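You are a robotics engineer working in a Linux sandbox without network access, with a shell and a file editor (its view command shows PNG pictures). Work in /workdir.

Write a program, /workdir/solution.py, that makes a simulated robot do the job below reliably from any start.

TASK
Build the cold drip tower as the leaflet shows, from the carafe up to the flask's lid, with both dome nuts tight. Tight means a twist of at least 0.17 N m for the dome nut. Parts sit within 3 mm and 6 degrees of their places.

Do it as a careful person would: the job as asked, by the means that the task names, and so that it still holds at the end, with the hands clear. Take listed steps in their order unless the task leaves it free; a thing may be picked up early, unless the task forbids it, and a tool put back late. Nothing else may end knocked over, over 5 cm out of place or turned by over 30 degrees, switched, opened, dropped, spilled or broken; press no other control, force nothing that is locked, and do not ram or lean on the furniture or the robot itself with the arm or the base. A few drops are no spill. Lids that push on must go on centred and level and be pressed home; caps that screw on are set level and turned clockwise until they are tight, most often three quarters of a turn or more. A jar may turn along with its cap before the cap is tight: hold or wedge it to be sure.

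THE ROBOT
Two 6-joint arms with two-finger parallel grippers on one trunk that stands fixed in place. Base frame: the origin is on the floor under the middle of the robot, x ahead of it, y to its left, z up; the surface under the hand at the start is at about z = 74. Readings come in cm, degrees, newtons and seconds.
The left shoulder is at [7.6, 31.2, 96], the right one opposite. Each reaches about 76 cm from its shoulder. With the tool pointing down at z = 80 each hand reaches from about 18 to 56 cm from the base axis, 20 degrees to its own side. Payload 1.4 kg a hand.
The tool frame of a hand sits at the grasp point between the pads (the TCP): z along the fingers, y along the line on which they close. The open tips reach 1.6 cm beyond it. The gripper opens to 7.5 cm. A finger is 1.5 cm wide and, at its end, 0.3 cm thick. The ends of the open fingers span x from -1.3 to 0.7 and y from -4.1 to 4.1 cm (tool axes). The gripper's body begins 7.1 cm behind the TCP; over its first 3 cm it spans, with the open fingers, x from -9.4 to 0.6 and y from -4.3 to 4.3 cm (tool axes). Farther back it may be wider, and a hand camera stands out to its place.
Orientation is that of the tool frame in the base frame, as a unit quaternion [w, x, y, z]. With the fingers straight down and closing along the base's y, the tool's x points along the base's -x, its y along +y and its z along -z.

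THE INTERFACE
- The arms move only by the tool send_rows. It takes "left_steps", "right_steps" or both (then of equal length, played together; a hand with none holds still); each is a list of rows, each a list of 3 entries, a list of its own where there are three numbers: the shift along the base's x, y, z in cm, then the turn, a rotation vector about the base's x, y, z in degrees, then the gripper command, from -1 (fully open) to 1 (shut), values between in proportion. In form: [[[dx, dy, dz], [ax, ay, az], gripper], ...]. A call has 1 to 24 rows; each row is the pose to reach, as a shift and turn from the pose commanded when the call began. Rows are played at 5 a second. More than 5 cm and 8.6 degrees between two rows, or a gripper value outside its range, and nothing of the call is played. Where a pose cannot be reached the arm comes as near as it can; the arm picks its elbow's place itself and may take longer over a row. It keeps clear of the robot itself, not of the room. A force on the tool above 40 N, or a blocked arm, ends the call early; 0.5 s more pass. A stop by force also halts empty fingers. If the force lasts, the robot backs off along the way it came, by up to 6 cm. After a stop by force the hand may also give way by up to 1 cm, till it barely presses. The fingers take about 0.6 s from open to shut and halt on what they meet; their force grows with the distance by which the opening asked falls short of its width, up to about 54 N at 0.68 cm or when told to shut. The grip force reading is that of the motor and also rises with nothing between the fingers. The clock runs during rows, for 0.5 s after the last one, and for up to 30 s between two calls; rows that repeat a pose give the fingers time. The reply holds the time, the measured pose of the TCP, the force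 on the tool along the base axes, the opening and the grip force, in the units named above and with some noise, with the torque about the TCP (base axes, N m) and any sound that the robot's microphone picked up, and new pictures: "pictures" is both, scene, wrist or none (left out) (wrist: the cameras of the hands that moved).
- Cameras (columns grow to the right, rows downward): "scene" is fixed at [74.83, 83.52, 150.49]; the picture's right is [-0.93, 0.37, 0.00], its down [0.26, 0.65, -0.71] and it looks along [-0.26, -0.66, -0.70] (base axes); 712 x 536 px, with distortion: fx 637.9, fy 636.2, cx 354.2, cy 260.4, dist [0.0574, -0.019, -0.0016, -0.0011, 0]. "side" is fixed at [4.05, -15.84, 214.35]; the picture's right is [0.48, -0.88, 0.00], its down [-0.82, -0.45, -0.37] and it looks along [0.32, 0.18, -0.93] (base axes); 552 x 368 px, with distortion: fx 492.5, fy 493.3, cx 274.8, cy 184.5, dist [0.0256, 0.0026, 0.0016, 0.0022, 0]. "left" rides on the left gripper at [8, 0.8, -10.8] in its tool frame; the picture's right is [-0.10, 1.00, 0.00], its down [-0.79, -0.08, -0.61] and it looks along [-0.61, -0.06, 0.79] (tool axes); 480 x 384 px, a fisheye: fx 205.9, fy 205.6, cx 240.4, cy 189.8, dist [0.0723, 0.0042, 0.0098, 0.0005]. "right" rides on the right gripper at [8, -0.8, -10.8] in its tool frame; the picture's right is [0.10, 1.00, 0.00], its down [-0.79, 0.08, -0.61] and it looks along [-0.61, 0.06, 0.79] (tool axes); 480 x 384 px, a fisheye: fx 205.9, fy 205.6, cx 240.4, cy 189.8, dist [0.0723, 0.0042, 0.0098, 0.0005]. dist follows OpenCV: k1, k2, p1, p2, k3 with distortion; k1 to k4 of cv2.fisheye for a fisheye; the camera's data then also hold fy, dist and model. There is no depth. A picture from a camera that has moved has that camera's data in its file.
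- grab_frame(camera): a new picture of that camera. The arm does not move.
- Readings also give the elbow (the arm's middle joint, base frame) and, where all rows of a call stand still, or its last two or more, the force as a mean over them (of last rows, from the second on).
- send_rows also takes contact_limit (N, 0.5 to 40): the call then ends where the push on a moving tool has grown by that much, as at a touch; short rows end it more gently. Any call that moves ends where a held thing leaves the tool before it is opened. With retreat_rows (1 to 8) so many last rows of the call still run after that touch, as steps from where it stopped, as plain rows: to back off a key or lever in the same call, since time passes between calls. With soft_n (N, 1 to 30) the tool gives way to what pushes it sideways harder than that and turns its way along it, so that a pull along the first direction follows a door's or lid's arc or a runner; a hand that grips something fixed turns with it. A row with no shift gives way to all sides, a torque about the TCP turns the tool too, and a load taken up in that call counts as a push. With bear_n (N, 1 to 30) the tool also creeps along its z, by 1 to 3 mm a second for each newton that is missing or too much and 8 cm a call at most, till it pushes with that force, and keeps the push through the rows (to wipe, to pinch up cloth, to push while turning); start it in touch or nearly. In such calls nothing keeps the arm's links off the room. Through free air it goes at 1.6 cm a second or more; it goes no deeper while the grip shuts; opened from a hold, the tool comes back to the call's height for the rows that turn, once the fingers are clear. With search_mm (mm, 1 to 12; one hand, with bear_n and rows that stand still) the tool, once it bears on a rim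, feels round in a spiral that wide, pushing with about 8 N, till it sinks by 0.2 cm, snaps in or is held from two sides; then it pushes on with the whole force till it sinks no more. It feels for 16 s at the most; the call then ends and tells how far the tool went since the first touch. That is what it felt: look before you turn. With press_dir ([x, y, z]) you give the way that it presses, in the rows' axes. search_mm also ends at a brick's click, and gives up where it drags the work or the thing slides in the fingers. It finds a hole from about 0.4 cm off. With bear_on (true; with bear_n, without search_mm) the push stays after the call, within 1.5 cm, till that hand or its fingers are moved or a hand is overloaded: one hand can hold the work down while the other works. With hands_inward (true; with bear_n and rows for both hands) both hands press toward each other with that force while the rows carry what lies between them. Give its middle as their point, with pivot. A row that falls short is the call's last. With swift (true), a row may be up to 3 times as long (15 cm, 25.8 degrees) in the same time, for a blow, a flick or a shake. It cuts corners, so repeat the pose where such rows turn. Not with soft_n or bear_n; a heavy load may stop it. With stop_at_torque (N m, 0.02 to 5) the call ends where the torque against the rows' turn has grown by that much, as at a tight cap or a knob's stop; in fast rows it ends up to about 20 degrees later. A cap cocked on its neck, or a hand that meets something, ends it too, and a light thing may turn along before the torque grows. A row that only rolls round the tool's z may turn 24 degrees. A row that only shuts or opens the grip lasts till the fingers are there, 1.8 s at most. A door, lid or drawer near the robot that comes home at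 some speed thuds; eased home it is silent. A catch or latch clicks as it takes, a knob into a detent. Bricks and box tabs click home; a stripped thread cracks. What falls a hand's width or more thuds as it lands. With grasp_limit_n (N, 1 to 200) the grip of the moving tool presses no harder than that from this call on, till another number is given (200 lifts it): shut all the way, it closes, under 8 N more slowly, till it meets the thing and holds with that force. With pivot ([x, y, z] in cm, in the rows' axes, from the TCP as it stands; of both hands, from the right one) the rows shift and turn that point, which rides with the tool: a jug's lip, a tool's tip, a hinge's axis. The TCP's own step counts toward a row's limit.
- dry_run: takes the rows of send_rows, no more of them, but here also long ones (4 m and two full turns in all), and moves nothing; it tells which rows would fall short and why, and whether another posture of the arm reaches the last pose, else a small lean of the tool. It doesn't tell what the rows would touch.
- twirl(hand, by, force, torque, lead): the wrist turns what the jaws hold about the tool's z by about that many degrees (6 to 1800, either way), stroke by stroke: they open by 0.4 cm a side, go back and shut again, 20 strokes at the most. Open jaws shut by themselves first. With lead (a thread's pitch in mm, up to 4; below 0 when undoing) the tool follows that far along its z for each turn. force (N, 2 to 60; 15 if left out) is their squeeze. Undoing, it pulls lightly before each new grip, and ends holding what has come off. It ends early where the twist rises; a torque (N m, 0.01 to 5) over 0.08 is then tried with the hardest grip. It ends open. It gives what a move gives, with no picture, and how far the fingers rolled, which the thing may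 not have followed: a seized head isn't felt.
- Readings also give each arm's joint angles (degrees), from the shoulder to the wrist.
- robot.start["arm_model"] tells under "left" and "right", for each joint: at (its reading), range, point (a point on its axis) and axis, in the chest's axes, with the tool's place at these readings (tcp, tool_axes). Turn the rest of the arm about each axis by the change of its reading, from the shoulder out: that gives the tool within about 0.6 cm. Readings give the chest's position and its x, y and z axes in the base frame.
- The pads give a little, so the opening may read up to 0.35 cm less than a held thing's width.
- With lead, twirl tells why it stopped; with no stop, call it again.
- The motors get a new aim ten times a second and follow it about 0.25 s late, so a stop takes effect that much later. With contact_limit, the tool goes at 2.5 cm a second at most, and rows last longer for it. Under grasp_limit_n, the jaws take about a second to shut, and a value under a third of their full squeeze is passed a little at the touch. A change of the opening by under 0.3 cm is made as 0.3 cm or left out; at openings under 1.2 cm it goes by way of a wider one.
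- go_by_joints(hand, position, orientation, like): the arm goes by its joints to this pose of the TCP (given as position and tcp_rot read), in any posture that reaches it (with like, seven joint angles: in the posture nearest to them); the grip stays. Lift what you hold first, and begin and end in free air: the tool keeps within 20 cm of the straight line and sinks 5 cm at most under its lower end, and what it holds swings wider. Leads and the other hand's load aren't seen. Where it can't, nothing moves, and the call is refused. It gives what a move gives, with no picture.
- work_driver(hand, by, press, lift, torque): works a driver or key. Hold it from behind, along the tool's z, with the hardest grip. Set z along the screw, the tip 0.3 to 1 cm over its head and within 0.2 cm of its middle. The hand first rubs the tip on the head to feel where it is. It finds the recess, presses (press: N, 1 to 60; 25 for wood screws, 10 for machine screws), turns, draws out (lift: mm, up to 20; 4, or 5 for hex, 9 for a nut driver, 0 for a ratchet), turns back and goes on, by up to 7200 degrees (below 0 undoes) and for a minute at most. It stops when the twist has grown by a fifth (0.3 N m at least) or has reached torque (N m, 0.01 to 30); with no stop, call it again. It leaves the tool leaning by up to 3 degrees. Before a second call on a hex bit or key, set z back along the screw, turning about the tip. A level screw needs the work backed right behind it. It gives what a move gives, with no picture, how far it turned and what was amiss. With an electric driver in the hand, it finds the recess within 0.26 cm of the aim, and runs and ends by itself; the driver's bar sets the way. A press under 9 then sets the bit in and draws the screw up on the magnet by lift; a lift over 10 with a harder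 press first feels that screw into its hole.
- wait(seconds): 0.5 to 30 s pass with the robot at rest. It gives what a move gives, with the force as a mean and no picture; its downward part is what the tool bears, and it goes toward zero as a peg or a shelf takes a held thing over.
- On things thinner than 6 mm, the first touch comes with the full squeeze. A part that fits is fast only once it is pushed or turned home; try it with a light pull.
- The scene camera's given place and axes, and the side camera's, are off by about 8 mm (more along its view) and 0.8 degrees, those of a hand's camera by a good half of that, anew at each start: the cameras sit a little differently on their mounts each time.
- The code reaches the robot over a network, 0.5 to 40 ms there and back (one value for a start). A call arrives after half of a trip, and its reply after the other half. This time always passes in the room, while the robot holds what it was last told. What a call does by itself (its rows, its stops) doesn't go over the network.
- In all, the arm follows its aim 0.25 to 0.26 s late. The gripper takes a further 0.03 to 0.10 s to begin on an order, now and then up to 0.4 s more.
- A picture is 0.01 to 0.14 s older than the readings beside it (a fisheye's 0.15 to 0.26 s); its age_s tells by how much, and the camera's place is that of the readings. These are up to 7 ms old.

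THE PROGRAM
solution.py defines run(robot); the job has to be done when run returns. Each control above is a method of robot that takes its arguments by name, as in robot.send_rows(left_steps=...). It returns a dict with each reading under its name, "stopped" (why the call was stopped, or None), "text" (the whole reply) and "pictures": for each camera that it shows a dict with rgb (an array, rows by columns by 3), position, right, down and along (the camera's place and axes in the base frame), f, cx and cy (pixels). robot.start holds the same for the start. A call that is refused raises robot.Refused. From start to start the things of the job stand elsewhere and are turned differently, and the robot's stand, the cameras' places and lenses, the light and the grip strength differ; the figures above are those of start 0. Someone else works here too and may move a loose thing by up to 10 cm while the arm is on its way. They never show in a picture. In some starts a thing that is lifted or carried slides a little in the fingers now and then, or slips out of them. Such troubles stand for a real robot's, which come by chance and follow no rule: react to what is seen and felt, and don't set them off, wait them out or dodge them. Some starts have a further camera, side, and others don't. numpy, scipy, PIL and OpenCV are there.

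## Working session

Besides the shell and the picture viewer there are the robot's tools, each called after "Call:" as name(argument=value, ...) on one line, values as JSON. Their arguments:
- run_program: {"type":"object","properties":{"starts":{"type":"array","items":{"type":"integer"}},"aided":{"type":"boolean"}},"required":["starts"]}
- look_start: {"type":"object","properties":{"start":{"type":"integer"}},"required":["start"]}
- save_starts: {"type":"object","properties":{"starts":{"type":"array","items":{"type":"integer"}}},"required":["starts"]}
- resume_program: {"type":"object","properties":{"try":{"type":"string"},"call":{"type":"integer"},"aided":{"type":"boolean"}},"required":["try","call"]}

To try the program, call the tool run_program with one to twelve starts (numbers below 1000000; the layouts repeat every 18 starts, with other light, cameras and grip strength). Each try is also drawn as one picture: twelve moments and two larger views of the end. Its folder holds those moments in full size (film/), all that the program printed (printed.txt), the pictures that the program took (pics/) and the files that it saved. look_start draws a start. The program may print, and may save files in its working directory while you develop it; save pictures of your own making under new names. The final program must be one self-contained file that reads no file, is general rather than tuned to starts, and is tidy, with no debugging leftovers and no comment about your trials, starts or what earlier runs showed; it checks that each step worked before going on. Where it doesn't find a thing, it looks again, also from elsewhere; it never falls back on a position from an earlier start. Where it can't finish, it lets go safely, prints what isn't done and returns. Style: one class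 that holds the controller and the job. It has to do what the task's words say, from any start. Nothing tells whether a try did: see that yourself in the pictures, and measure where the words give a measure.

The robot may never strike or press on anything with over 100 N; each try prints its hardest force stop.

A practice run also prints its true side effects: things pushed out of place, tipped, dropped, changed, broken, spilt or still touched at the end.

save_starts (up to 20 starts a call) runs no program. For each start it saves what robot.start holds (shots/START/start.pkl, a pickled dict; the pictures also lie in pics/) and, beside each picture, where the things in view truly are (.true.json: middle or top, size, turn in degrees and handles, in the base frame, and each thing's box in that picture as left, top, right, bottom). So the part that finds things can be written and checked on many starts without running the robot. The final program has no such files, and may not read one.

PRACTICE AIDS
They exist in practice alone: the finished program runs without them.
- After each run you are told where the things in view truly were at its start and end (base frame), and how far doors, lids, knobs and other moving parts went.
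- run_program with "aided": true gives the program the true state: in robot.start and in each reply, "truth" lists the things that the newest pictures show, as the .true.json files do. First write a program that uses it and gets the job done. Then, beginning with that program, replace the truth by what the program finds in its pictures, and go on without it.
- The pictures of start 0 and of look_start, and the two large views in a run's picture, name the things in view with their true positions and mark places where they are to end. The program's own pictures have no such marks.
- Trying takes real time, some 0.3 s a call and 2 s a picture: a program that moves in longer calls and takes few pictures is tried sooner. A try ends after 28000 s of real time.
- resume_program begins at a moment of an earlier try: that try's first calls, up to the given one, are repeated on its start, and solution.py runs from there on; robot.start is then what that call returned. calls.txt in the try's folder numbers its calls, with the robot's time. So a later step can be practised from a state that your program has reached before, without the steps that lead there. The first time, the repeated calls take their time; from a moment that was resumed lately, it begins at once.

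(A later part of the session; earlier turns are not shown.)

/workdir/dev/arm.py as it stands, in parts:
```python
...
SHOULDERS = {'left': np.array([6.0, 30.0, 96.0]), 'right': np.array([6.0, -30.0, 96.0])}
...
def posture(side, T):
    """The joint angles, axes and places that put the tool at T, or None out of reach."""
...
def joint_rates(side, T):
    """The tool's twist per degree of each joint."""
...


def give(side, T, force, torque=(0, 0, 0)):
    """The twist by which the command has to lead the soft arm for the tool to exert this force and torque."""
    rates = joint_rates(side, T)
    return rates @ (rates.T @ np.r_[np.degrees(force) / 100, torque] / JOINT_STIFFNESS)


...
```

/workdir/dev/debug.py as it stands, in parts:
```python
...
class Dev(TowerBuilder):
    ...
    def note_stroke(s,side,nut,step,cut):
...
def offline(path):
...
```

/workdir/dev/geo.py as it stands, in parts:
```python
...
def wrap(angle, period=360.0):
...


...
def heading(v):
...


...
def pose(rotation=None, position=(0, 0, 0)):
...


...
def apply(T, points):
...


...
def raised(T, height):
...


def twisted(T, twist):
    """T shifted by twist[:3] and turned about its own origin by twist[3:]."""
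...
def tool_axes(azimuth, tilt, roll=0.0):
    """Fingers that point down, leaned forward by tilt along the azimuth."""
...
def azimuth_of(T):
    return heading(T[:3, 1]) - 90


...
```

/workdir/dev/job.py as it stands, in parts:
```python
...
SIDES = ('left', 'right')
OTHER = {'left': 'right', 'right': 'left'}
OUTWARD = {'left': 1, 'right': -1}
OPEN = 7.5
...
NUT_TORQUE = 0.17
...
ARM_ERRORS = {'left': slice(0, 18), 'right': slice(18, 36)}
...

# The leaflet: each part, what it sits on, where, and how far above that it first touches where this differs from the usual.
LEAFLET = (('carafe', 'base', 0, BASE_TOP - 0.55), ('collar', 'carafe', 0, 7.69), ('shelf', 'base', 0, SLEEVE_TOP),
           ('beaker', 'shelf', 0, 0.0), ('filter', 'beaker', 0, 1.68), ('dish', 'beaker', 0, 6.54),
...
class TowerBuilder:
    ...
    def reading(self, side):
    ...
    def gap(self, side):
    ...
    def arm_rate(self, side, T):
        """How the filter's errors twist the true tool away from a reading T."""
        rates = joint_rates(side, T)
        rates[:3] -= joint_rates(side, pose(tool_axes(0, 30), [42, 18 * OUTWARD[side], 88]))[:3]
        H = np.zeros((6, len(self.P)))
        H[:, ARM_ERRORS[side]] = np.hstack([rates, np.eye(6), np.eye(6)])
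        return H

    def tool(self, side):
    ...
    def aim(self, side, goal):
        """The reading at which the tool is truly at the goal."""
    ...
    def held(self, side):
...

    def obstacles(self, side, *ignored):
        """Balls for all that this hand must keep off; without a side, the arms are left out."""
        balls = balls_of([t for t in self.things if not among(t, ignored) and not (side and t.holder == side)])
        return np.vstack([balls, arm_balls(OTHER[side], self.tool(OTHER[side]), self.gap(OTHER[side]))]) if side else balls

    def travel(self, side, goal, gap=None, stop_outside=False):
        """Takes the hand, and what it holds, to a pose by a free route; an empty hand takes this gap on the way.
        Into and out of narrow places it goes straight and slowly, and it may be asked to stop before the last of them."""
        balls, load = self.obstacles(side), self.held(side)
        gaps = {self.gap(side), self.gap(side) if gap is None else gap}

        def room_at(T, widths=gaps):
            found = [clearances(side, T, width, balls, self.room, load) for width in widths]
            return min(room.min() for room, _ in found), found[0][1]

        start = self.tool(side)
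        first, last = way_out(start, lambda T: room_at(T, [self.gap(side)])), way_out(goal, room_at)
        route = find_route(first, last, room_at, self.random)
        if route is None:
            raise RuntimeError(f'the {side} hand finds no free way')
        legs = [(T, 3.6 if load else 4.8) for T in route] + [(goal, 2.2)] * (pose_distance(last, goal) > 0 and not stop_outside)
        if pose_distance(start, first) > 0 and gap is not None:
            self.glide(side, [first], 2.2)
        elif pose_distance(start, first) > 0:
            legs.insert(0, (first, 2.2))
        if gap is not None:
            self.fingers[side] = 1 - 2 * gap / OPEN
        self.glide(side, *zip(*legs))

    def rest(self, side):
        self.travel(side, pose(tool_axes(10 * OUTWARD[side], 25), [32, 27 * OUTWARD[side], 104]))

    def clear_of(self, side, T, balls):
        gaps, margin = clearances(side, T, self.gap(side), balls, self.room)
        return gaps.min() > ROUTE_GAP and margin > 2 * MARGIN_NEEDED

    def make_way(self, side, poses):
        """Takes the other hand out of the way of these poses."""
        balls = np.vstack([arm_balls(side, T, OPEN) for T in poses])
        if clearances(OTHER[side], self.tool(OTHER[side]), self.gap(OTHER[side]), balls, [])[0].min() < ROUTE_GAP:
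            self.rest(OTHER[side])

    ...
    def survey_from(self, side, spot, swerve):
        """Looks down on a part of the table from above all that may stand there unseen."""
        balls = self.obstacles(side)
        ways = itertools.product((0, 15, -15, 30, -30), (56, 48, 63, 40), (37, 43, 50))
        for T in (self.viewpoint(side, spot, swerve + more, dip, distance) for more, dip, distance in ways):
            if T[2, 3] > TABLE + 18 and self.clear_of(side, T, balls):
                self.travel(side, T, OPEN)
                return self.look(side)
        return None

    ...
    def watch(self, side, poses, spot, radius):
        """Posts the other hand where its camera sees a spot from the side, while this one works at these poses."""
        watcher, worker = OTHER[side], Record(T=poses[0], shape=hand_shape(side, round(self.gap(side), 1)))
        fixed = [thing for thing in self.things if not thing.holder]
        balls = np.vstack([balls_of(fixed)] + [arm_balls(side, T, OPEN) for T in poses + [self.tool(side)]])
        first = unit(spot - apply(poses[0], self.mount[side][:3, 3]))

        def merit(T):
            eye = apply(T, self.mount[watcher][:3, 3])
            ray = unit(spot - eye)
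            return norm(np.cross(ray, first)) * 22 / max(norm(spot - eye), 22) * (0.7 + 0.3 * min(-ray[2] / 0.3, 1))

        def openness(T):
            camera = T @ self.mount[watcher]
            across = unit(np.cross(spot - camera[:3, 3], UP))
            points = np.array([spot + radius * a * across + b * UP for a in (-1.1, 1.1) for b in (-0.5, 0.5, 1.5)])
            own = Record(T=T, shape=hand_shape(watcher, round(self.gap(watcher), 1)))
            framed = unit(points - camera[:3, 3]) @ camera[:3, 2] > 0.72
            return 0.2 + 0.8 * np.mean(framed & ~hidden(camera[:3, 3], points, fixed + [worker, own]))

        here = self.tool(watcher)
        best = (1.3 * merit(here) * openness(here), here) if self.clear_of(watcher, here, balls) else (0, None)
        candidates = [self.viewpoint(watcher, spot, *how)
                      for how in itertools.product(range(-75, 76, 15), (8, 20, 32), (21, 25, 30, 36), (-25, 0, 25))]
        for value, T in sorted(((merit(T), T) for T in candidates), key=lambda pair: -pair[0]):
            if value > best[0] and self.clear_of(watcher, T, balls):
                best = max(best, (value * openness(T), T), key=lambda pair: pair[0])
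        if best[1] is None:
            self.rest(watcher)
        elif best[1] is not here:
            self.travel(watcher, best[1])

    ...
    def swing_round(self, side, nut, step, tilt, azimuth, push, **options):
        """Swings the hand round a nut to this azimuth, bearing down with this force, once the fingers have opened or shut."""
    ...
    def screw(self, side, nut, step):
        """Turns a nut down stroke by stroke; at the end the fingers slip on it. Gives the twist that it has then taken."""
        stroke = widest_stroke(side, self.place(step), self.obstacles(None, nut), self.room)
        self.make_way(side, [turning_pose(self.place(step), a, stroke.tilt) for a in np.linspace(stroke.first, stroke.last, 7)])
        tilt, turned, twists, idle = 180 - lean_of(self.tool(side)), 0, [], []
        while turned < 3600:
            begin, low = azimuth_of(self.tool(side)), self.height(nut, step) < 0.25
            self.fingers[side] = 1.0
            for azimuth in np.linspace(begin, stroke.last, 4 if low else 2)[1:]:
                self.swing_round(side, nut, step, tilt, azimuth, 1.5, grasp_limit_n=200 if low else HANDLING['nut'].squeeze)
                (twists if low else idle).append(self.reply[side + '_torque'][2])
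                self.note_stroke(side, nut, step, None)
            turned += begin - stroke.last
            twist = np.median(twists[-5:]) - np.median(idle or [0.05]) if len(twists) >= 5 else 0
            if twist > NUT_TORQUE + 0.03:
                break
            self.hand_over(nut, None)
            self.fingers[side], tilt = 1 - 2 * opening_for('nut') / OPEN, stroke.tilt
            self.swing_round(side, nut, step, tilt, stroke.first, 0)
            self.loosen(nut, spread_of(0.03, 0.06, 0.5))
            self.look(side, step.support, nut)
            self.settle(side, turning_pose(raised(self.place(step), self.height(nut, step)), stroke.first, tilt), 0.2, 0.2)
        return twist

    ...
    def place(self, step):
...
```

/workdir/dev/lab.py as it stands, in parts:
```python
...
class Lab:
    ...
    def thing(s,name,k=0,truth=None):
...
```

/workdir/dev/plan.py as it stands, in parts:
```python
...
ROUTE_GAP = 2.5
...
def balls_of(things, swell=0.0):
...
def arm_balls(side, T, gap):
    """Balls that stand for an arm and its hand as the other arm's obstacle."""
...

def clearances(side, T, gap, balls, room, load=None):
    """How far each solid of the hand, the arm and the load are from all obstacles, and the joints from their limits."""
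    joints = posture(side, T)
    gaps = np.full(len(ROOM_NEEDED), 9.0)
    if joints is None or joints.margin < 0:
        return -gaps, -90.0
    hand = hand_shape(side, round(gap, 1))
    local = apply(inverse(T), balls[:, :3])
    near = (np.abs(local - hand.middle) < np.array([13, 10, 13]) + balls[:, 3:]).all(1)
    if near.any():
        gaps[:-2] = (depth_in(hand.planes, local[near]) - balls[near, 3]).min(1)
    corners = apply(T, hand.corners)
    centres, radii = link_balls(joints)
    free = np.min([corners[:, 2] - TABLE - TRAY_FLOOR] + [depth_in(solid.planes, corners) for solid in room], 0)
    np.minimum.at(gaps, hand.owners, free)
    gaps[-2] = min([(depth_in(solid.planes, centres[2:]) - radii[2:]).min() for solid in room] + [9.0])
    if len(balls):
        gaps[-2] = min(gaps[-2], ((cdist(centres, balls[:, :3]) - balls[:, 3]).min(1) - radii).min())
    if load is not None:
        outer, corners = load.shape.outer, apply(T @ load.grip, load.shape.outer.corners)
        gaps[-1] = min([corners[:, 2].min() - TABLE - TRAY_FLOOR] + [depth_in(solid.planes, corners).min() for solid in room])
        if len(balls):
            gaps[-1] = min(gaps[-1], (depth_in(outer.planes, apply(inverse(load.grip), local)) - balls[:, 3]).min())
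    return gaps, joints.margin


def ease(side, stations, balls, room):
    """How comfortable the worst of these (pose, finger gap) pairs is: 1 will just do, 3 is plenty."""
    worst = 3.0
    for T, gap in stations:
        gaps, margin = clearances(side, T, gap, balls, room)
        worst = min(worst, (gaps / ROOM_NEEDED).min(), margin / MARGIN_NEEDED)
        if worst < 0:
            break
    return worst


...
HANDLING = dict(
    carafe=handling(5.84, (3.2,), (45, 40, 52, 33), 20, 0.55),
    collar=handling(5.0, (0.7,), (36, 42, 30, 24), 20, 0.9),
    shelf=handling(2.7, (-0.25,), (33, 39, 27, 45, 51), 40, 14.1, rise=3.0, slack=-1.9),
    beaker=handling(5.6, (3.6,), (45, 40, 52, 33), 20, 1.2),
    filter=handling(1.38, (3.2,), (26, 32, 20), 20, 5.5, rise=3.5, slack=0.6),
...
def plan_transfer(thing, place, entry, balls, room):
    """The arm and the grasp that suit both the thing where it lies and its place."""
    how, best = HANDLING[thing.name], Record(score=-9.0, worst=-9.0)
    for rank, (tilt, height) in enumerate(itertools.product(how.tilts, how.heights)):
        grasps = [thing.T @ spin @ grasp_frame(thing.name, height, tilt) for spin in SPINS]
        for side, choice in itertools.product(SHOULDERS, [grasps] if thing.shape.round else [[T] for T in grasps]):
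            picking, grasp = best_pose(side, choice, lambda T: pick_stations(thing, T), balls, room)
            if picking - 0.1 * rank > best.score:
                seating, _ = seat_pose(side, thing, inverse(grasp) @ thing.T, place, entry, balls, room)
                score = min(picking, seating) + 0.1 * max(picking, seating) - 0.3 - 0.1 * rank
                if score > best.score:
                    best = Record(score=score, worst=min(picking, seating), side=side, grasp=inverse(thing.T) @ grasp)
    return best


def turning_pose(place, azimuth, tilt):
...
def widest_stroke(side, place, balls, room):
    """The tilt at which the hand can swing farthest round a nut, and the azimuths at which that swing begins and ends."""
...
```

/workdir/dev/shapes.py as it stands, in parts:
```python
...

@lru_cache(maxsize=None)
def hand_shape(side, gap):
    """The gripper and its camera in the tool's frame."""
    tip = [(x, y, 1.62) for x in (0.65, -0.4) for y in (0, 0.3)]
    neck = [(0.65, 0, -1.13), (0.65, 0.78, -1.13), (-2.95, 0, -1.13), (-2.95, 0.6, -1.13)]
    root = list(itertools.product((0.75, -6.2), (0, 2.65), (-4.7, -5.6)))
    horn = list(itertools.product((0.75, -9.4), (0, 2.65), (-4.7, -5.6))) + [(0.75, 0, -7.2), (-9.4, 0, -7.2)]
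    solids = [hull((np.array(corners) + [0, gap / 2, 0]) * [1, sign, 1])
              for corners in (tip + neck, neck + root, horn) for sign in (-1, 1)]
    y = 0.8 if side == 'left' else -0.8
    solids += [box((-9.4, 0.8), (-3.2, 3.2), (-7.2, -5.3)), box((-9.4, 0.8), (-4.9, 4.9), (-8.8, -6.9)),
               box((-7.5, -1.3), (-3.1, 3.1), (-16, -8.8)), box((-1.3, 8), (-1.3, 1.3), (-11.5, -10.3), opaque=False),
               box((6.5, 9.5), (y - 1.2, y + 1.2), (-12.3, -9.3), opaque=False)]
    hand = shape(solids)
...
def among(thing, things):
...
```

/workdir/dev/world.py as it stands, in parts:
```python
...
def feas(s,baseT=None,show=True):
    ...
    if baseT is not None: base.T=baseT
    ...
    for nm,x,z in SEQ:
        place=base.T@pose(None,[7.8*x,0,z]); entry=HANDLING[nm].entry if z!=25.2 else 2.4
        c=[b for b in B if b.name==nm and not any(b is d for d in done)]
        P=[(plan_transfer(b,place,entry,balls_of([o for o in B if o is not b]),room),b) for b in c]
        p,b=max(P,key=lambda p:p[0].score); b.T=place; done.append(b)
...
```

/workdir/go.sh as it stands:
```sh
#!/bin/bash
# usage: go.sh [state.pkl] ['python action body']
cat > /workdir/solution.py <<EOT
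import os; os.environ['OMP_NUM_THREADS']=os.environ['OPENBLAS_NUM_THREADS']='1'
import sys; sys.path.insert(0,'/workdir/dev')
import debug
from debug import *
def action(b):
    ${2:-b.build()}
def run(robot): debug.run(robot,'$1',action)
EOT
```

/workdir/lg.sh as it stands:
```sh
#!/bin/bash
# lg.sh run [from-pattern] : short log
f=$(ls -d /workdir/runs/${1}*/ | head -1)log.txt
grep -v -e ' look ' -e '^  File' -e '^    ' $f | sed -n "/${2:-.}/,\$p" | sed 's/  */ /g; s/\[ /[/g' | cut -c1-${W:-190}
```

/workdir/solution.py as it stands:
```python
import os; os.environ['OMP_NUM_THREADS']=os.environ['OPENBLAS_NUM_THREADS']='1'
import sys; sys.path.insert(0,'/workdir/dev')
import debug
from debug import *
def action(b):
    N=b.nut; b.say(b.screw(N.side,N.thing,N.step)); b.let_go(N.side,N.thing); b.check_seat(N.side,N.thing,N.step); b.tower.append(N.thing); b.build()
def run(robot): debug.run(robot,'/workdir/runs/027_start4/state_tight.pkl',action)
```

```bash
cd /workdir/dev; python3 - <<'E'
from debug import *
b=offline('/workdir/runs/029_start4/state_end.pkl')
print(b.reply['text'][:900]); print(b.errors.reshape(6,6))
side='right'; step=b.step; nut=[t for t in b.things if t.name=='nut' and not among(t,b.tower)][0]
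s=widest_stroke(side,b.place(step),b.obstacles(None,nut),b.room); print(s)
for a in (s.first,s.last):
    T=turning_pose(raised(b.place(step),.6),a,s.tilt); print(posture(side,T).angles, posture(side,b.aim(side,T)).angles, posture(side,twisted(b.aim(side,raised(T,.2)),give(side,T,-1.5*UP))).angles)
print(posture(side,b.reading(side)).angles)
E
```

```text
time: 637.3
left_position: [32.17, 27.31, 105.11]
left_tcp_rot: [0.267, -0.073, 0.961, 0.005]
left_contact_force: [0.3, 0.1, -1.2]
left_torque: [0.02, -0.02, -0.02]
left_finger_gap: 3.82
left_gripper_force: 0.0
left_joint angles: [7.8, -18.6, 0.0, 106.2, 62.0, 96.8, 14.6]
left_elbow: [-0.4, 30.91, 121.0]
right_position: [42.66, -3.71, 102.97]
right_tcp_rot: [-0.222, 0.739, -0.561, -0.3]
right_contact_force: [-7.4, -2.1, -0.2]
right_torque: [-0.09, 0.05, -0.07]
right_finger_gap: 2.29
right_gripper_force: 16.7
right_joint angles: [25.1, 38.1, 0.0, 45.8, 87.7, 46.9, -77.2]
right_elbow: [22.61, -22.18, 116.8]
right hand out of reach, approached as far as the arm can: row 2 (row 2: joint 4 at its end (1 is at the shoulder); short by 0.3 cm and 15.0 degrees)
right joints allow a turn about the tool's z of: [0.0, -40.0]
chest position: [-0.01, -0.0, 96.01]
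chest axes: [[1.0, 0.0, 0.0], [0.0, 1.
[[-0.19  0.8   0.05  6.48 -0.2  -0.89]
 [ 0.07  0.44 -1.28  0.54 -0.82  0.31]
 [-0.01 -0.   -0.    0.01 -0.02  0.05]
 [-0.    0.33  0.19 -1.94 -0.1   2.02]
 [-0.04 -0.41  0.48 -0.02 -0.58  0.23]
 [ 0.08 -0.04 -0.    0.24  0.17 -0.02]]
namespace(tilt=44, first=np.float64(100.70702659579027), last=np.float64(-29.29297340420974))
[ 24.57  32.44  55.03  79.49  42.41 -71.06] [ 25.24  34.53  52.19  81.38  42.32 -71.93] [ 25.24  35.18  51.71  82.27  41.63 -71.9 ]
[ 46.84  32.44  55.03  79.49 -42.41  71.06] [ 46.97  35.63  50.23  83.3  -42.2   69.53] [ 46.97  36.28  49.77  84.16 -41.49  69.48]
[ 25.09  38.23  45.54  87.88  43.18 -77.2 ]
```

```bash
cd /workdir/dev; python3 - <<'E'
g=open('geo.py').read()
g=g.replace("return heading(T[:3, 1]) - 90","return wrap(heading(T[:3, 1]) - 90)")
open('geo.py','w').write(g)
j=open('job.py').read()
j=j.replace("""            for azimuth in np.linspace(begin, stroke.last, 4 if low else 2)[1:]:
                self.swing_round(side, nut, step, tilt, azimuth, 1.5, grasp_limit_n=200 if low else HANDLING['nut'].squeeze)
                (twists if low else idle).append(self.reply[side + '_torque'][2])
                self.note_stroke(side, nut, step, None)
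            turned += begin - stroke.last
            twist = np.median(twists[-5:]) - np.median(idle or [0.05]) if len(twists) >= 5 else 0
            if twist > NUT_TORQUE + 0.03:
                break
""","""            for azimuth in np.linspace(begin, stroke.last, 2 + int(low * (begin - stroke.last) / 38))[1:]:
                self.swing_round(side, nut, step, tilt, azimuth, 1.5, grasp_limit_n=200 if low else HANDLING['nut'].squeeze)
                (twists if low else idle).append(self.reply[side + '_torque'][2])
                self.note_stroke(side, nut, step, None)
                twist = np.median(([0] * 3 + twists)[-3:]) - np.median(idle or [0.05])
                if twist > NUT_TORQUE + 0.05:
                    return twist
            turned += begin - stroke.last
""")
open('job.py','w').write(j)
E
cd ..; ./go.sh /workdir/runs/029_start4/state_end.pkl 'nut=b.things[[k for k,t in enumerate(b.things) if t.name=="nut" and not among(t,b.tower)][0]]; b.command["right"]=b.reading("right"); b.say(b.screw("right",nut,b.step)); b.let_go("right",nut); b.check_seat("right",nut,b.step); b.tower.append(nut); b.build()'
```

```text
(no output)
```

Call:
resume_program(try="029_start4", call=532, aided=true)

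```text
start 4: the program ran to its end; ended at 771 s after 76 calls; force stops 0; side effects: none; picture: runs/030_start4/film.png
truly, at the start (base frame, cm): drip tower base middle [43.0, 4.6, 87.8], turned 84.0 degrees; small carafe middle [46.5, 45.6, 78.7], turned -89.0 degrees; drip collar middle [37.0, 45.5, 75.5], turned -89.0 degrees; tower shelf middle [54.3, -20.3, 75.9], turned 100.0 degrees; tower shelf middle [41.3, -23.1, 76.2], turned -89.0 degrees; spacer tube middle [33.9, -13.3, 79.6], turned -89.0 degrees; spacer tube middle [34.3, -33.3, 79.6], turned -89.0 degrees; grounds beaker middle [46.7, 37.1, 78.0], turned -89.0 degrees; stem filter middle [37.2, 37.0, 76.7], turned -89.0 degrees; spreader dish middle [37.3, 28.5, 75.2], turned -89.0 degrees; drip valve middle [32.6, -23.3, 76.4], turned -89.0 degrees; flask seal middle [27.6, 41.3, 75.5], turned -89.0 degrees; water flask middle [46.8, 28.6, 79.1], turned -89.0 degrees; flask lid middle [27.7, 32.3, 75.9], turned -89.0 degrees; dome nut middle [28.2, -15.9, 75.6], turned 91.0 degrees; dome nut middle [28.6, -30.9, 75.6], turned 91.0 degrees
truly, at the end (base frame, cm): drip tower base middle [43.1, 4.6, 87.8], turned 84.0 degrees; small carafe middle [43.1, 4.6, 79.9], turned -78.0 degrees; drip collar middle [43.2, 4.6, 84.4], turned -106.0 degrees; tower shelf middle [43.1, 4.6, 99.8], turned 84.0 degrees; tower shelf middle [43.0, 4.7, 88.1], turned -96.0 degrees; spacer tube middle [43.9, 12.3, 93.9], turned -64.0 degrees; spacer tube middle [42.3, -3.1, 93.9], turned -7.0 degrees; grounds beaker middle [42.9, 4.6, 91.1], turned -67.0 degrees; stem filter middle [42.8, 4.7, 91.4], turned -133.0 degrees; spreader dish middle [43.1, 4.6, 94.9], turned -89.0 degrees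; drip valve middle [32.6, -23.3, 76.4], turned -89.0 degrees; flask seal middle [27.6, 41.3, 75.5], turned -89.0 degrees; water flask middle [46.8, 28.6, 79.1], turned -89.0 degrees; flask lid middle [27.7, 32.3, 75.9], turned -89.0 degrees; dome nut middle [43.9, 12.4, 101.6], turned 106.0 degrees; dome nut middle [42.3, -3.1, 101.6], turned 32.0 degrees
RuntimeError('left hand out of reach, approached as far as the arm can') at part 12
parts 11 wall 348 cpu 6
```

```bash
cd /workdir; W=150 ./lg.sh 030 | grep -v "grip 1[0-9]"
```

```text
[563 706s] stroke az 69 tq [-0.09, -0.08, 0.04] F [0.8, -0.4, 2.7] gap 2.26 grip 54.8 h 0.23 (101.9, 137.0) []
[564 708s] stroke az 37 tq [-0.01, -0.03, 0.06] F [-0.4, -1.1, 2.3] gap 2.26 grip 55.6 h 0.23 (101.9, 137.0) []
[565 709s] stroke az 4 tq [-0.02, 0.12, 0.06] F [0.8, 1.8, 2.2] gap 2.26 grip 54.9 h 0.23 (101.9, 137.0) []
[566 710s] stroke az -29 tq [0.04, 0.02, -0.01] F [1.6, 2.8, 3.7] gap 2.26 grip 54.4 h 0.23 (101.9, 137.0) []
[569 715s] stroke az 69 tq [-0.21, 0.04, 0.07] F [1.5, 0.5, 4.3] gap 2.29 grip 54.7 h 0.16 (101.8, 8.0) []
[570 716s] stroke az 37 tq [-0.14, -0.05, 0.1] F [2.4, 1.4, 3.6] gap 2.29 grip 54.9 h 0.16 (101.8, 8.0) []
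[571 717s] stroke az 4 tq [0.04, 0.01, 0.06] F [-1.6, -1.8, -0.5] gap 2.29 grip 55.0 h 0.16 (101.8, 8.0) []
[572 719s] stroke az -29 tq [0.03, -0.07, 0.01] F [-2.6, -4.0, 0.4] gap 2.29 grip 54.6 h 0.16 (101.8, 8.0) []
[575 723s] stroke az 69 tq [-0.03, -0.06, 0.04] F [-4.6, -1.8, 0.6] gap 2.24 grip 54.6 h 0.10 (101.8, -122.0) []
[576 724s] stroke az 37 tq [-0.14, 0.08, 0.1] F [0.7, 0.1, 4.8] gap 2.24 grip 55.2 h 0.10 (101.8, -122.0) []
[577 726s] stroke az 4 tq [0.12, -0.01, 0.03] F [-1.1, -2.4, -0.1] gap 2.24 grip 55.2 h 0.10 (101.8, -122.0) []
[578 727s] stroke az -29 tq [0.0, -0.01, 0.01] F [-1.8, -3.3, -0.4] gap 2.24 grip 54.7 h 0.10 (101.8, -122.0) []
[581 732s] stroke az 70 tq [-0.15, -0.3, 0.01] F [0.8, 0.2, 3.5] gap 2.26 grip 55.2 h 0.07 (101.7, 107.0) []
[582 733s] stroke az 37 tq [-0.15, 0.09, -0.01] F [3.0, 1.7, 5.0] gap 2.26 grip 55.1 h 0.07 (101.7, 107.0) []
[583 734s] stroke az 4 tq [0.06, -0.14, 0.1] F [-4.3, -4.6, 0.4] gap 2.26 grip 54.7 h 0.07 (101.7, 107.0) []
[584 736s] stroke az -28 tq [-0.29, 0.18, 0.01] F [-1.5, -2.1, 0.3] gap 2.26 grip 54.3 h 0.07 (101.7, 107.0) []
[587 740s] stroke az 69 tq [-0.17, -0.06, 0.0] F [0.5, 1.2, 3.5] gap 2.29 grip 54.7 h 0.03 (101.7, -21.0) []
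[588 741s] stroke az 37 tq [-0.15, 0.07, 0.05] F [0.9, 1.0, 3.4] gap 2.29 grip 55.6 h 0.03 (101.7, -21.0) []
[589 742s] stroke az 5 tq [-0.14, 0.07, 0.07] F [-1.1, -0.3, 1.9] gap 2.29 grip 55.3 h 0.03 (101.7, -21.0) []
[590 744s] stroke az -29 tq [0.03, -0.03, 0.03] F [1.8, 1.4, 2.0] gap 2.29 grip 55.1 h 0.03 (101.7, -21.0) []
[593 748s] stroke az 69 tq [-0.14, 0.04, 0.06] F [4.3, 1.9, 4.9] gap 2.24 grip 54.9 h -0.01 (101.6, -151.0) []
[594 749s] stroke az 36 tq [0.07, 0.05, 0.08] F [2.7, 0.3, 0.6] gap 2.24 grip 55.1 h -0.01 (101.6, -151.0) []
[595 751s] stroke az 5 tq [-0.1, 0.09, 0.09] F [-0.9, -1.7, 0.1] gap 2.24 grip 54.9 h -0.01 (101.6, -151.0) []
[596 752s] stroke az -29 tq [0.14, -0.14, 0.02] F [-4.0, -3.1, 0.2] gap 2.24 grip 54.8 h -0.01 (101.6, -151.0) []
[599 756s] stroke az 70 tq [0.03, -0.05, 0.23] F [1.5, -0.5, 4.1] gap 2.26 grip 55.4 h -0.10 (101.6, 78.0) []
[600 758s] stroke az 39 tq [-0.04, -0.01, 0.54] F [-1.1, -2.1, 0.9] gap 2.26 grip 55.1 h -0.10 (101.6, 78.0) []
[601 759s] stroke az 6 tq [-0.04, 0.05, 0.42] F [0.3, -2.2, 0.6] gap 2.29 grip 54.8 h -0.10 (101.6, 78.0) []
[601 759s] 0.36
[601 759s] let go
[605 762s] check nut:0.65/26 err[0.24 -0.57 0.06] lean 0.9/0
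[605 762s] miss [0.03 -0.01 0.06 0.87 0.32 -0. ] true [-0.8 -7.7 26.4] F [2.0, 1.8, 0.2] lag [-0.3 -0.09 0.42] gap 3.77
[605 762s] == saved 11
[605 762s] pick valve left az -65 tilt 40
[608 771s] CUT left hand out of reach, approached as far as the arm can
Traceback (most recent call last):
RuntimeError: left hand out of reach, approached as far as the arm can
[608 771s] == saved end
```

```bash
cd /workdir/dev
cp job.py job_v2.py; cp plan.py plan_v2.py
python3 - <<'E'
import re
a=open('arm.py').read()
a=a.replace('''def give(side''','''@lru_cache(maxsize=None)
def usual_rates(side):
    return joint_rates(side, pose(tool_axes(0, 30), SHOULDERS[side] * [0, 0.6, 0] + [42, 0, 88]))


def error_rates(side, T):
    """How an arm's errors twist the true tool away from a reading T: six joint offsets, a constant and a wandering twist."""
    rates = joint_rates(side, T)
    rates[:3] -= usual_rates(side)[:3]
    return np.hstack([rates, np.eye(6), np.eye(6)])


def give(side''')
open('arm.py','w').write(a)

p=open('plan.py').read()
p=p.replace('''def clearances(side, T, gap, balls, room, load=None):
    """How far each solid of the hand, the arm and the load are from all obstacles, and the joints from their limits."""
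    joints = posture(side, T)
''','''def clearances(side, T, gap, scene, load=None):
    """How far each solid of the hand, the arm and the load are from all obstacles, and the joints from their limits."""
    balls, room = scene.balls, scene.room
    joints = posture(side, T) and posture(side, twisted(T, -error_rates(side, T) @ scene.errors[side]))
''')
p=p.replace("balls, room)","scene)").replace("balls, room):","scene):")
p=p.replace("    balls, room = scene.balls, scene.room\n","    balls, room = scene.balls, scene.room\n")
open('plan.py','w').write(p)

j=open('job.py').read()
j=j.replace('''        rates = joint_rates(side, T)
        rates[:3] -= joint_rates(side, pose(tool_axes(0, 30), [42, 18 * OUTWARD[side], 88]))[:3]
        H = np.zeros((6, len(self.P)))
        H[:, ARM_ERRORS[side]] = np.hstack([rates, np.eye(6), np.eye(6)])
''','''        H = np.zeros((6, len(self.P)))
        H[:, ARM_ERRORS[side]] = error_rates(side, T)
''')
j=j.replace('''    def obstacles(self, side, *ignored):
        """Balls for all that this hand must keep off; without a side, the arms are left out."""
        balls = balls_of([t for t in self.things if not among(t, ignored) and not (side and t.holder == side)])
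        return np.vstack([balls, arm_balls(OTHER[side], self.tool(OTHER[side]), self.gap(OTHER[side]))]) if side else balls
''','''    def scene(self, *balls):
        return Record(balls=np.vstack(balls), room=self.room, errors={side: self.errors[ARM_ERRORS[side]] for side in SIDES})

    def obstacles(self, side, *ignored):
        """All that this hand must keep off; without a side, the arms are left out."""
        balls = balls_of([t for t in self.things if not among(t, ignored) and not (side and t.holder == side)])
        return self.scene(balls, *[arm_balls(other, self.tool(other), self.gap(other)) for other in SIDES if side and other != side])
''')
j=j.replace("balls, load = self.obstacles(side), self.held(side)","scene, load = self.obstacles(side), self.held(side)")
j=j.replace("clearances(side, T, width, balls, self.room, load)","clearances(side, T, width, scene, load)")
j=j.replace("def clear_of(self, side, T, balls):\n        gaps, margin = clearances(side, T, self.gap(side), balls, self.room)","def clear_of(self, side, T, scene):\n        gaps, margin = clearances(side, T, self.gap(side), scene)")
j=j.replace("""        balls = np.vstack([arm_balls(side, T, OPEN) for T in poses])
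        if clearances(OTHER[side], self.tool(OTHER[side]), self.gap(OTHER[side]), balls, [])[0].min() < ROUTE_GAP:""","""        scene = self.scene(*[arm_balls(side, T, OPEN) for T in poses])
        if clearances(OTHER[side], self.tool(OTHER[side]), self.gap(OTHER[side]), scene)[0].min() < ROUTE_GAP:""")
j=j.replace("        balls = self.obstacles(side)\n        ways","        scene = self.obstacles(side)\n        ways")
j=j.replace("self.clear_of(side, T, balls)","self.clear_of(side, T, scene)").replace("self.clear_of(watcher, here, balls)","self.clear_of(watcher, here, scene)").replace("self.clear_of(watcher, T, balls)","self.clear_of(watcher, T, scene)")
j=j.replace("balls = np.vstack([balls_of(fixed)] + [arm_balls(side, T, OPEN) for T in poses + [self.tool(side)]])","scene = self.scene(balls_of(fixed), *[arm_balls(side, T, OPEN) for T in poses + [self.tool(side)]])")
j=j.replace(", self.room)",")")
open('job.py','w').write(j)
w=open('world.py').read()
w=w.replace("balls_of([o for o in B if o is not b]),room)","scene_of([o for o in B if o is not b],room))").replace("SEQ=[","def scene_of(B,room): return Record(balls=balls_of(B),room=room,errors={h:np.zeros(18) for h in SHOULDERS})\nSEQ=[")
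w=w.replace("entry=HANDLING[nm].entry if z!=25.2 else 2.4","entry=27.6-z if nm in('shelf','spacer','nut') else HANDLING[nm].entry")
open('world.py','w').write(w)
E
grep -n "balls" job.py plan.py | grep -v "^plan.py:.*shape" | cut -c1-170; time python3 world.py
```

```text
job.py:335:    def scene(self, *balls):
job.py:336:        return Record(balls=np.vstack(balls), room=self.room, errors={side: self.errors[ARM_ERRORS[side]] for side in SIDES})
job.py:340:        balls = balls_of([t for t in self.things if not among(t, ignored) and not (side and t.holder == side)])
job.py:341:        return self.scene(balls, *[arm_balls(other, self.tool(other), self.gap(other)) for other in SIDES if side and other != side])
job.py:376:        scene = self.scene(*[arm_balls(side, T, OPEN) for T in poses])
job.py:414:        scene = self.scene(balls_of(fixed), *[arm_balls(side, T, OPEN) for T in poses + [self.tool(side)]])
plan.py:22:def balls_of(things, swell=0.0):
plan.py:26:def arm_balls(side, T, gap):
plan.py:29:    points = np.vstack([hand.corners, hand.balls[::5, :3]])
plan.py:30:    balls = [np.c_[apply(T, points), np.full(len(points), 1.5)]]
plan.py:33:        centres, radii = link_balls(joints)
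plan.py:34:        balls.append(np.c_[centres, radii + 1])
plan.py:35:    return np.vstack(balls)
plan.py:45:    balls, room = scene.balls, scene.room
plan.py:51:    local = apply(inverse(T), balls[:, :3])
plan.py:52:    near = (np.abs(local - hand.middle) < np.array([13, 10, 13]) + balls[:, 3:]).all(1)
plan.py:54:        gaps[:-2] = (depth_in(hand.planes, local[near]) - balls[near, 3]).min(1)
plan.py:56:    centres, radii = link_balls(joints)
plan.py:60:    if len(balls):
plan.py:61:        gaps[-2] = min(gaps[-2], ((cdist(centres, balls[:, :3]) - balls[:, 3]).min(1) - radii).min())
plan.py:65:        if len(balls):
plan.py:66:            gaps[-1] = min(gaps[-1], (depth_in(outer.planes, apply(inverse(load.grip), local)) - balls[:, 3]).min())
 0 car:l45  1.0 col:l36  1.4 she:r51* 0.9 bea:l45  1.1 fil:l32* 0.8 dis:l36  1.3 spa:l60  1.2 spa:r52  1.2 she:l45  2.5 nut:-0*-9.0 nut:l42  2.1 val:l40  2.4 sea:l38  2.0 fla:l48  3.0 lid:l49  2.5
 1 car:l45  1.0 col:l36  1.3 she:r39  1.5 bea:l45  1.1 fil:l26  1.1 dis:l36  1.2 spa:r52  1.2 spa:l45  1.2 she:r39  2.9 nut:l42  2.3 nut:r36  2.0 val:l40  2.4 sea:l38  2.1 fla:l48  3.0 lid:l44  2.5
 2 car:l45  1.2 col:l36  2.1 she:l33  1.3 bea:l45  1.9 fil:l20  2.1 dis:l36  1.8 spa:l45  1.2 spa:l52  1.2 she:r33  2.6 nut:l42  1.4 nut:l36* 0.6 val:l40  2.3 sea:l38  1.2 fla:l48  3.0 lid:r49  2.0
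 3 car:l45* 0.3 col:l42*-0.2 she:r51*-0.8 bea:l52* 0.3 fil:-0*-9.0 dis:-0*-9.0 spa:l60*-0.2 spa:r60  1.2 she:-0*-9.0 nut:-0*-9.0 nut:-0*-9.0 val:-0*-9.0 sea:-0*-9.0 fla:-0*-9.0 lid:-0*-9.0
 4 car:l45  1.2 col:l36  2.0 she:r33  2.3 bea:l45  1.8 fil:l20  2.0 dis:l36  1.6 spa:l45  1.2 spa:r45  1.2 she:r33  2.7 nut:l36  2.3 nut:l42  1.6 val:l40  2.3 sea:l38  2.0 fla:l48  3.0 lid:r49  2.4
 5 car:l45  1.2 col:l36  2.0 she:l33  1.9 bea:l45  1.8 fil:l20  2.0 dis:l42  1.6 spa:l45  1.2 spa:l45  1.2 she:r39  2.4 nut:l36  1.6 nut:l42  1.1 val:l40  2.3 sea:l44  1.8 fla:l48  3.0 lid:l44  1.0
 6 car:l45  1.2 col:l36  2.0 she:l51* 0.7 bea:l45  1.8 fil:l26  1.3 dis:l36  1.6 spa:r45  1.2 spa:l52  1.2 she:r51* 0.9 nut:r36  2.3 nut:l36  2.1 val:l40  2.3 sea:l38  2.1 fla:l48  3.0 lid:l44  3.0
 7 car:l45* 0.2 col:l42*-0.2 she:-0*-9.0 bea:l52* 0.3 fil:-0*-9.0 dis:l42  1.3 spa:l45  1.2 spa:-0*-9.0 she:-0*-9.0 nut:l36  2.3 nut:-0*-9.0 val:-0*-9.0 sea:-0*-9.0 fla:l55  2.4 lid:-0*-9.0
 8 car:l45  1.3 col:l36  2.2 she:l39  1.6 bea:l45  2.0 fil:l20  1.9 dis:l36  1.7 spa:l45  1.2 spa:l52  1.2 she:r39  2.7 nut:l36  2.3 nut:l36  1.9 val:l40  2.3 sea:l38  2.2 fla:l48  3.0 lid:l44  2.1
 9 car:l45  1.2 col:l36  2.2 she:l33  2.3 bea:l45  2.1 fil:l20  1.9 dis:l36  1.7 spa:r45  1.2 spa:l45  1.2 she:r39  2.4 nut:l36  2.3 nut:l30  2.2 val:r40  2.7 sea:l38  2.2 fla:l48  3.0 lid:l44  2.2
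10 car:l45  1.1 col:l36  1.5 she:r45  1.1 bea:l45  1.3 fil:l26  1.2 dis:l36  1.3 spa:r45  1.2 spa:r60* 0.7 she:r45  1.7 nut:r36  2.3 nut:-0*-9.0 val:l46  2.7 sea:l38  2.2 fla:l48  3.0 lid:l44  3.0
11 car:l45  1.2 col:l36  1.8 she:r45* 0.6 bea:l45  1.6 fil:l32  1.3 dis:l36  1.4 spa:l52  1.2 spa:r45  1.2 she:r39  1.0 nut:-0*-9.0 nut:r36  2.3 val:r40  2.2 sea:l38  2.3 fla:l48  3.0 lid:l49  2.5
12 car:l45  1.3 col:l36  2.2 she:r39  1.5 bea:l45  2.1 fil:l20  1.9 dis:l36  1.7 spa:r45  1.2 spa:r52  1.2 she:r33  2.5 nut:l36  2.3 nut:l42  1.5 val:r40  2.6 sea:l38  2.1 fla:l48  3.0 lid:r44  3.0
13 car:l45  1.2 col:l36  2.0 she:r51*-0.3 bea:l45  1.8 fil:l26  1.4 dis:l36  1.7 spa:l45  1.2 spa:r52  1.2 she:-0*-9.0 nut:l36  2.3 nut:l42  2.0 val:l40  2.4 sea:l38  2.0 fla:l48  3.0 lid:l44  3.0
14 car:l40  1.0 col:l36  1.3 she:r33  2.4 bea:l45  1.1 fil:l20  1.3 dis:l42  1.3 spa:l45  1.2 spa:r45  1.2 she:l33  1.0 nut:l36  1.1 nut:l42  1.2 val:l40  2.8 sea:l44  1.9 fla:l48  3.0 lid:l38  1.7
15 car:l45  1.1 col:l36  1.6 she:r33  2.1 bea:l45  1.4 fil:l20  1.6 dis:l36  1.3 spa:l45  1.2 spa:l45  1.2 she:r39  2.5 nut:l42  1.2 nut:l36  0.9 val:l40  2.6 sea:l44  1.7 fla:l48  3.0 lid:l44  1.2
16 car:l45  1.0 col:l36  1.5 she:r33  2.9 bea:l45  1.3 fil:l20  1.4 dis:r42  1.7 spa:l45  1.2 spa:r45  1.2 she:r33  2.8 nut:l42* 0.5 nut:l36*-1.3 val:l40  2.7 sea:l38  1.0 fla:l48  3.0 lid:r49  2.3
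17 car:l45  1.2 col:l42  2.0 she:r33*-0.3 bea:l45  1.8 fil:-0*-9.0 dis:-0*-9.0 spa:r52*-0.4 spa:r45  1.2 she:r45  1.4 nut:-0*-9.0 nut:r36  2.3 val:-0*-9.0 sea:-0*-9.0 fla:-0*-9.0 lid:-0*-9.0
2.9473977088928223
real	1m45.029s
user	1m43.568s
sys	0m0.206s
```

```bash
cd /workdir; ./go.sh /workdir/runs/030_start4/state_11.pkl 'b.build()'
```

```text
(no output)
```

Call:
resume_program(try="030_start4", call=605, aided=true)

```text
start 4: the program ran to its end; ended at 771 s after 3 calls; force stops 0; side effects: none; picture: runs/031_start4/film.png
truly, at the start (base frame, cm): drip tower base middle [43.0, 4.6, 87.8], turned 84.0 degrees; small carafe middle [46.5, 45.6, 78.7], turned -89.0 degrees; drip collar middle [37.0, 45.5, 75.5], turned -89.0 degrees; tower shelf middle [54.3, -20.3, 75.9], turned 100.0 degrees; tower shelf middle [41.3, -23.1, 76.2], turned -89.0 degrees; spacer tube middle [33.9, -13.3, 79.6], turned -89.0 degrees; spacer tube middle [34.3, -33.3, 79.6], turned -89.0 degrees; grounds beaker middle [46.7, 37.1, 78.0], turned -89.0 degrees; stem filter middle [37.2, 37.0, 76.7], turned -89.0 degrees; spreader dish middle [37.3, 28.5, 75.2], turned -89.0 degrees; drip valve middle [32.6, -23.3, 76.4], turned -89.0 degrees; flask seal middle [27.6, 41.3, 75.5], turned -89.0 degrees; water flask middle [46.8, 28.6, 79.1], turned -89.0 degrees; flask lid middle [27.7, 32.3, 75.9], turned -89.0 degrees; dome nut middle [28.2, -15.9, 75.6], turned 91.0 degrees; dome nut middle [28.6, -30.9, 75.6], turned 91.0 degrees
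truly, at the end (base frame, cm): drip tower base middle [43.1, 4.6, 87.8], turned 84.0 degrees; small carafe middle [43.1, 4.6, 79.9], turned -78.0 degrees; drip collar middle [43.2, 4.6, 84.4], turned -106.0 degrees; tower shelf middle [43.1, 4.6, 99.8], turned 84.0 degrees; tower shelf middle [43.0, 4.7, 88.1], turned -96.0 degrees; spacer tube middle [43.9, 12.3, 93.9], turned -64.0 degrees; spacer tube middle [42.3, -3.1, 93.9], turned -7.0 degrees; grounds beaker middle [42.9, 4.6, 91.1], turned -67.0 degrees; stem filter middle [42.8, 4.7, 91.4], turned -133.0 degrees; spreader dish middle [43.1, 4.6, 94.9], turned -89.0 degrees; drip valve middle [32.6, -23.3, 76.4], turned -89.0 degrees; flask seal middle [27.6, 41.3, 75.5], turned -89.0 degrees; water flask middle [46.8, 28.6, 79.1], turned -89.0 degrees; flask lid middle [27.7, 32.3, 75.9], turned -89.0 degrees; dome nut middle [43.9, 12.4, 101.6], turned 106.0 degrees; dome nut middle [42.3, -3.1, 101.6], turned 32.0 degrees
RuntimeError('left hand out of reach, approached as far as the arm can') at part 12
parts 11 wall 7 cpu 1
```

```bash
cd /workdir; W=170 ./lg.sh 031
```

```text
[605 762s] == saved 11
[605 762s] pick valve left az -65 tilt 40
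[608 771s] CUT left hand out of reach, approached as far as the arm can
Traceback (most recent call last):
RuntimeError: left hand out of reach, approached as far as the arm can
[608 771s] == saved end
```

```bash
cd /workdir/dev; python3 - <<'E'
from debug import *
b=offline('/workdir/runs/031_start4/state_end.pkl')
print('\n'.join(l for l in b.reply['text'].split('\n') if l.startswith('left')))
print(posture('left',b.reading('left')).angles)
E
tail -4 ../runs/031_start4/calls.txt; grep -A12 Traceback ../runs/031_start4/log.txt | grep -v File | cut -c1-150
```

```text
left_position: [30.64, -24.43, 84.7]
left_tcp_rot: [0.336, 0.492, 0.772, -0.221]
left_contact_force: [-3.0, 4.4, -0.5]
left_torque: [-0.03, -0.02, -0.01]
left_finger_gap: 7.12
left_gripper_force: 0.0
left_joint angles: [65.5, 48.1, 0.0, 77.6, 6.9, 89.7, 0.7]
left_elbow: [15.01, 10.31, 113.61]
left hand out of reach, approached as far as the arm can: row 1 (row 1: the arm would meet the other arm; short by 0.3 cm and 0.0 degrees)
left joints allow a turn about the tool's z of: [120.0, -120.0]
[-65.54  47.98  77.79   6.8   -0.23  -0.62]
605 761.9 s grab_frame
606 765.0 s send_rows
607 770.6 s send_rows
608 771.4 s send_rows
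Traceback (most recent call last):
```

```bash
cd /workdir/dev; python3 - <<'E'
from debug import *
b=offline('/workdir/runs/031_start4/state_end.pkl')
for side in SIDES:
    o=OTHER[side]
    sc=b.scene(arm_balls(o,b.tool(o),b.gap(o)))
    print(side,clearances(side,b.tool(side),b.gap(side),sc)); j=posture(side,b.reading(side)); print(j.places, b.reading(side)[:3,3])
A,B=[posture(s,b.reading(s)) for s in SIDES]
print(cdist(np.vstack([A.places[2:5],b.reading('left')[:3,3]]),np.vstack([B.places[2:5],b.reading('right')[:3,3],apply(b.reading('right'),[8,-.8,-10.8])])))
E
```

```text
left (array([6.29, 6.25, 6.69, 6.69, 3.23, 3.23, 5.09, 3.49, 5.13, 7.63, 7.73, 2.6 , 9.  ]), np.float64(55.323991431413866))
[[  6.    30.    96.  ]
 [  6.83  28.18  96.  ]
 [ 14.95  10.33 113.67]
 [ 24.64 -10.96 104.22]
 [ 26.9  -15.93  99.2 ]
 [ 26.9  -15.93  99.2 ]] [ 30.64 -24.43  84.7 ]
right (array([5.08, 1.18, 5.26, 1.6 , 5.26, 1.95, 2.55, 3.32, 5.12, 6.92, 6.55, 9.  , 9.  ]), np.float64(20.70619795722405))
[[  6.   -30.    96.  ]
 [  7.96 -29.62  96.  ]
 [  2.97 -30.59 121.9 ]
 [ 27.16 -25.92 127.35]
 [ 29.8  -25.41 120.45]
 [ 29.8  -25.41 120.45]] [ 32.14 -26.16 103.4 ]
[[43.42 40.62 39.29 41.62 36.07]
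 [34.17 27.66 22.33 16.97 15.92]
 [36.09 29.87 23.44 12.24 15.7 ]
 [46.78 42.82 35.77 18.84 27.47]]
```

View /workdir/runs/031_start4/film.png

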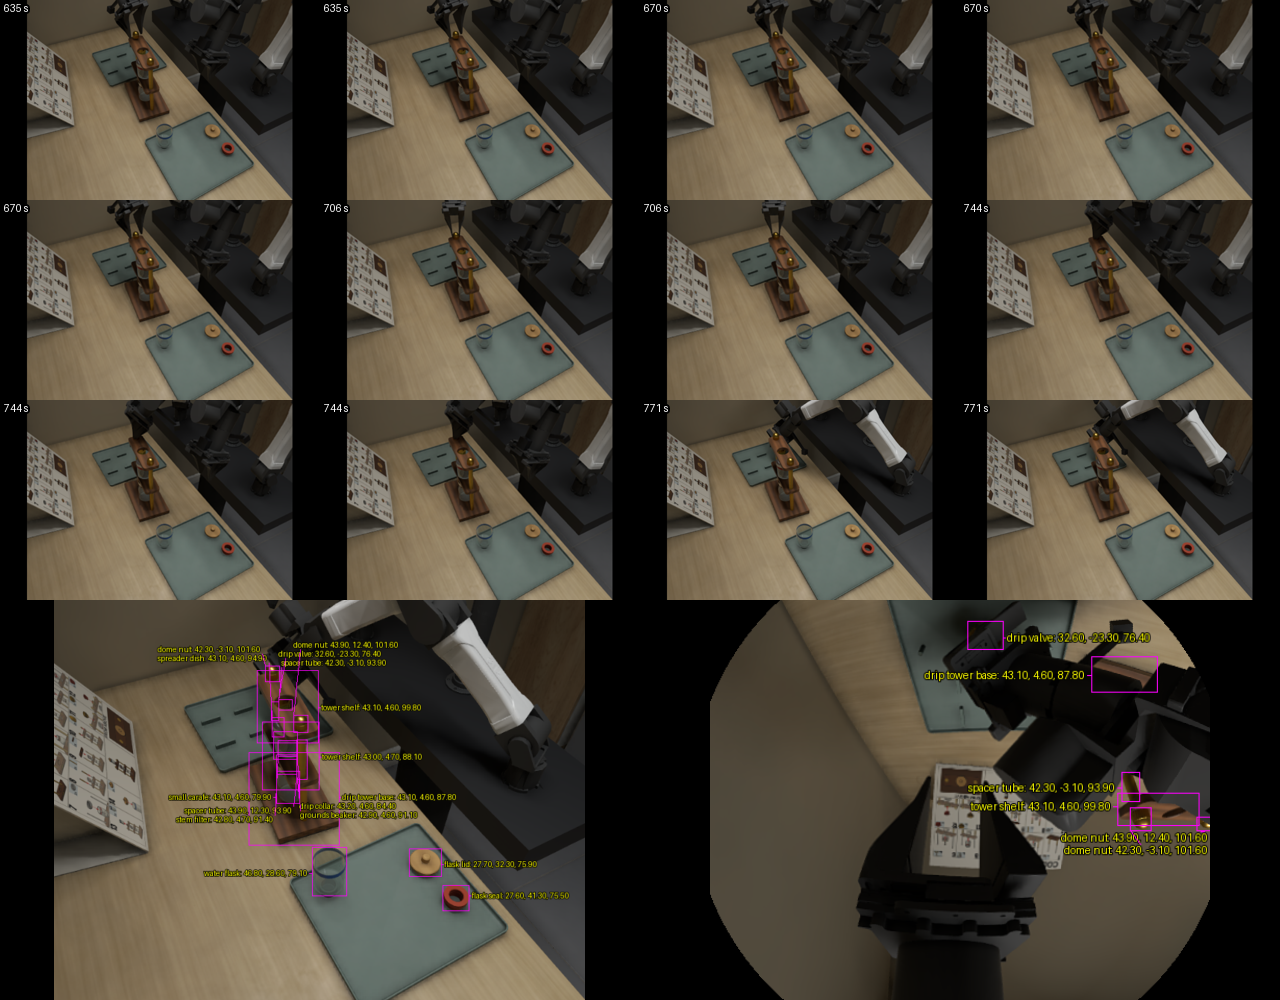

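```bash
cd /workdir/dev; python3 - <<'E'
p=open('plan.py').read()
p=p.replace("np.full(len(points), 1.5)]]","np.full(len(points), 2.5)]]").replace("radii + 1])","radii + 2.5])")
p=p.replace("""            if picking - 0.1 * rank > best.score:
""","""            dislike = 0.1 * rank + max(abs(heading(thing.T[:3, 3] - SHOULDERS[side])) - 40, 0) / 50
            if picking - dislike > best.score:
""").replace("0.1 * max(picking, seating) - 0.3 - 0.1 * rank","0.1 * max(picking, seating) - 0.3 - dislike")
open('plan.py','w').write(p)
j=open('job.py').read()
a=j.index("    def rest(self"); b=j.index("    def clear_of")
j=j[:a]+'''    def rest(self, side, scene):
        """Takes a hand back to its own side, well away from what is in the scene."""
        places = [pose(tool_axes(azimuth * OUTWARD[side], tilt), [x, y * OUTWARD[side], z]) for x, y, z, azimuth, tilt in RESTS]
        self.travel(side, max(places, key=lambda T: min(clearances(side, T, self.gap(side), scene)[0].min(), 2 * ROUTE_GAP)))

'''+j[b:]
j=j.replace("self.rest(OTHER[side])","self.rest(OTHER[side], scene)").replace("self.rest(watcher)","self.rest(watcher, scene)")
j=j.replace("\n# The leaflet: each","\n# Where a hand waits: ahead, aside, up, turned outward, leaned.\nRESTS = ((32, 28, 104, 10, 25), (29, 42, 104, 25, 25), (36, 36, 116, 10, 48))\n\n# The leaflet: each")
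open('job.py','w').write(j)
E
cd ..; ./go.sh /workdir/runs/030_start4/state_11.pkl 'b.build()'
```

```text
(no output)
```

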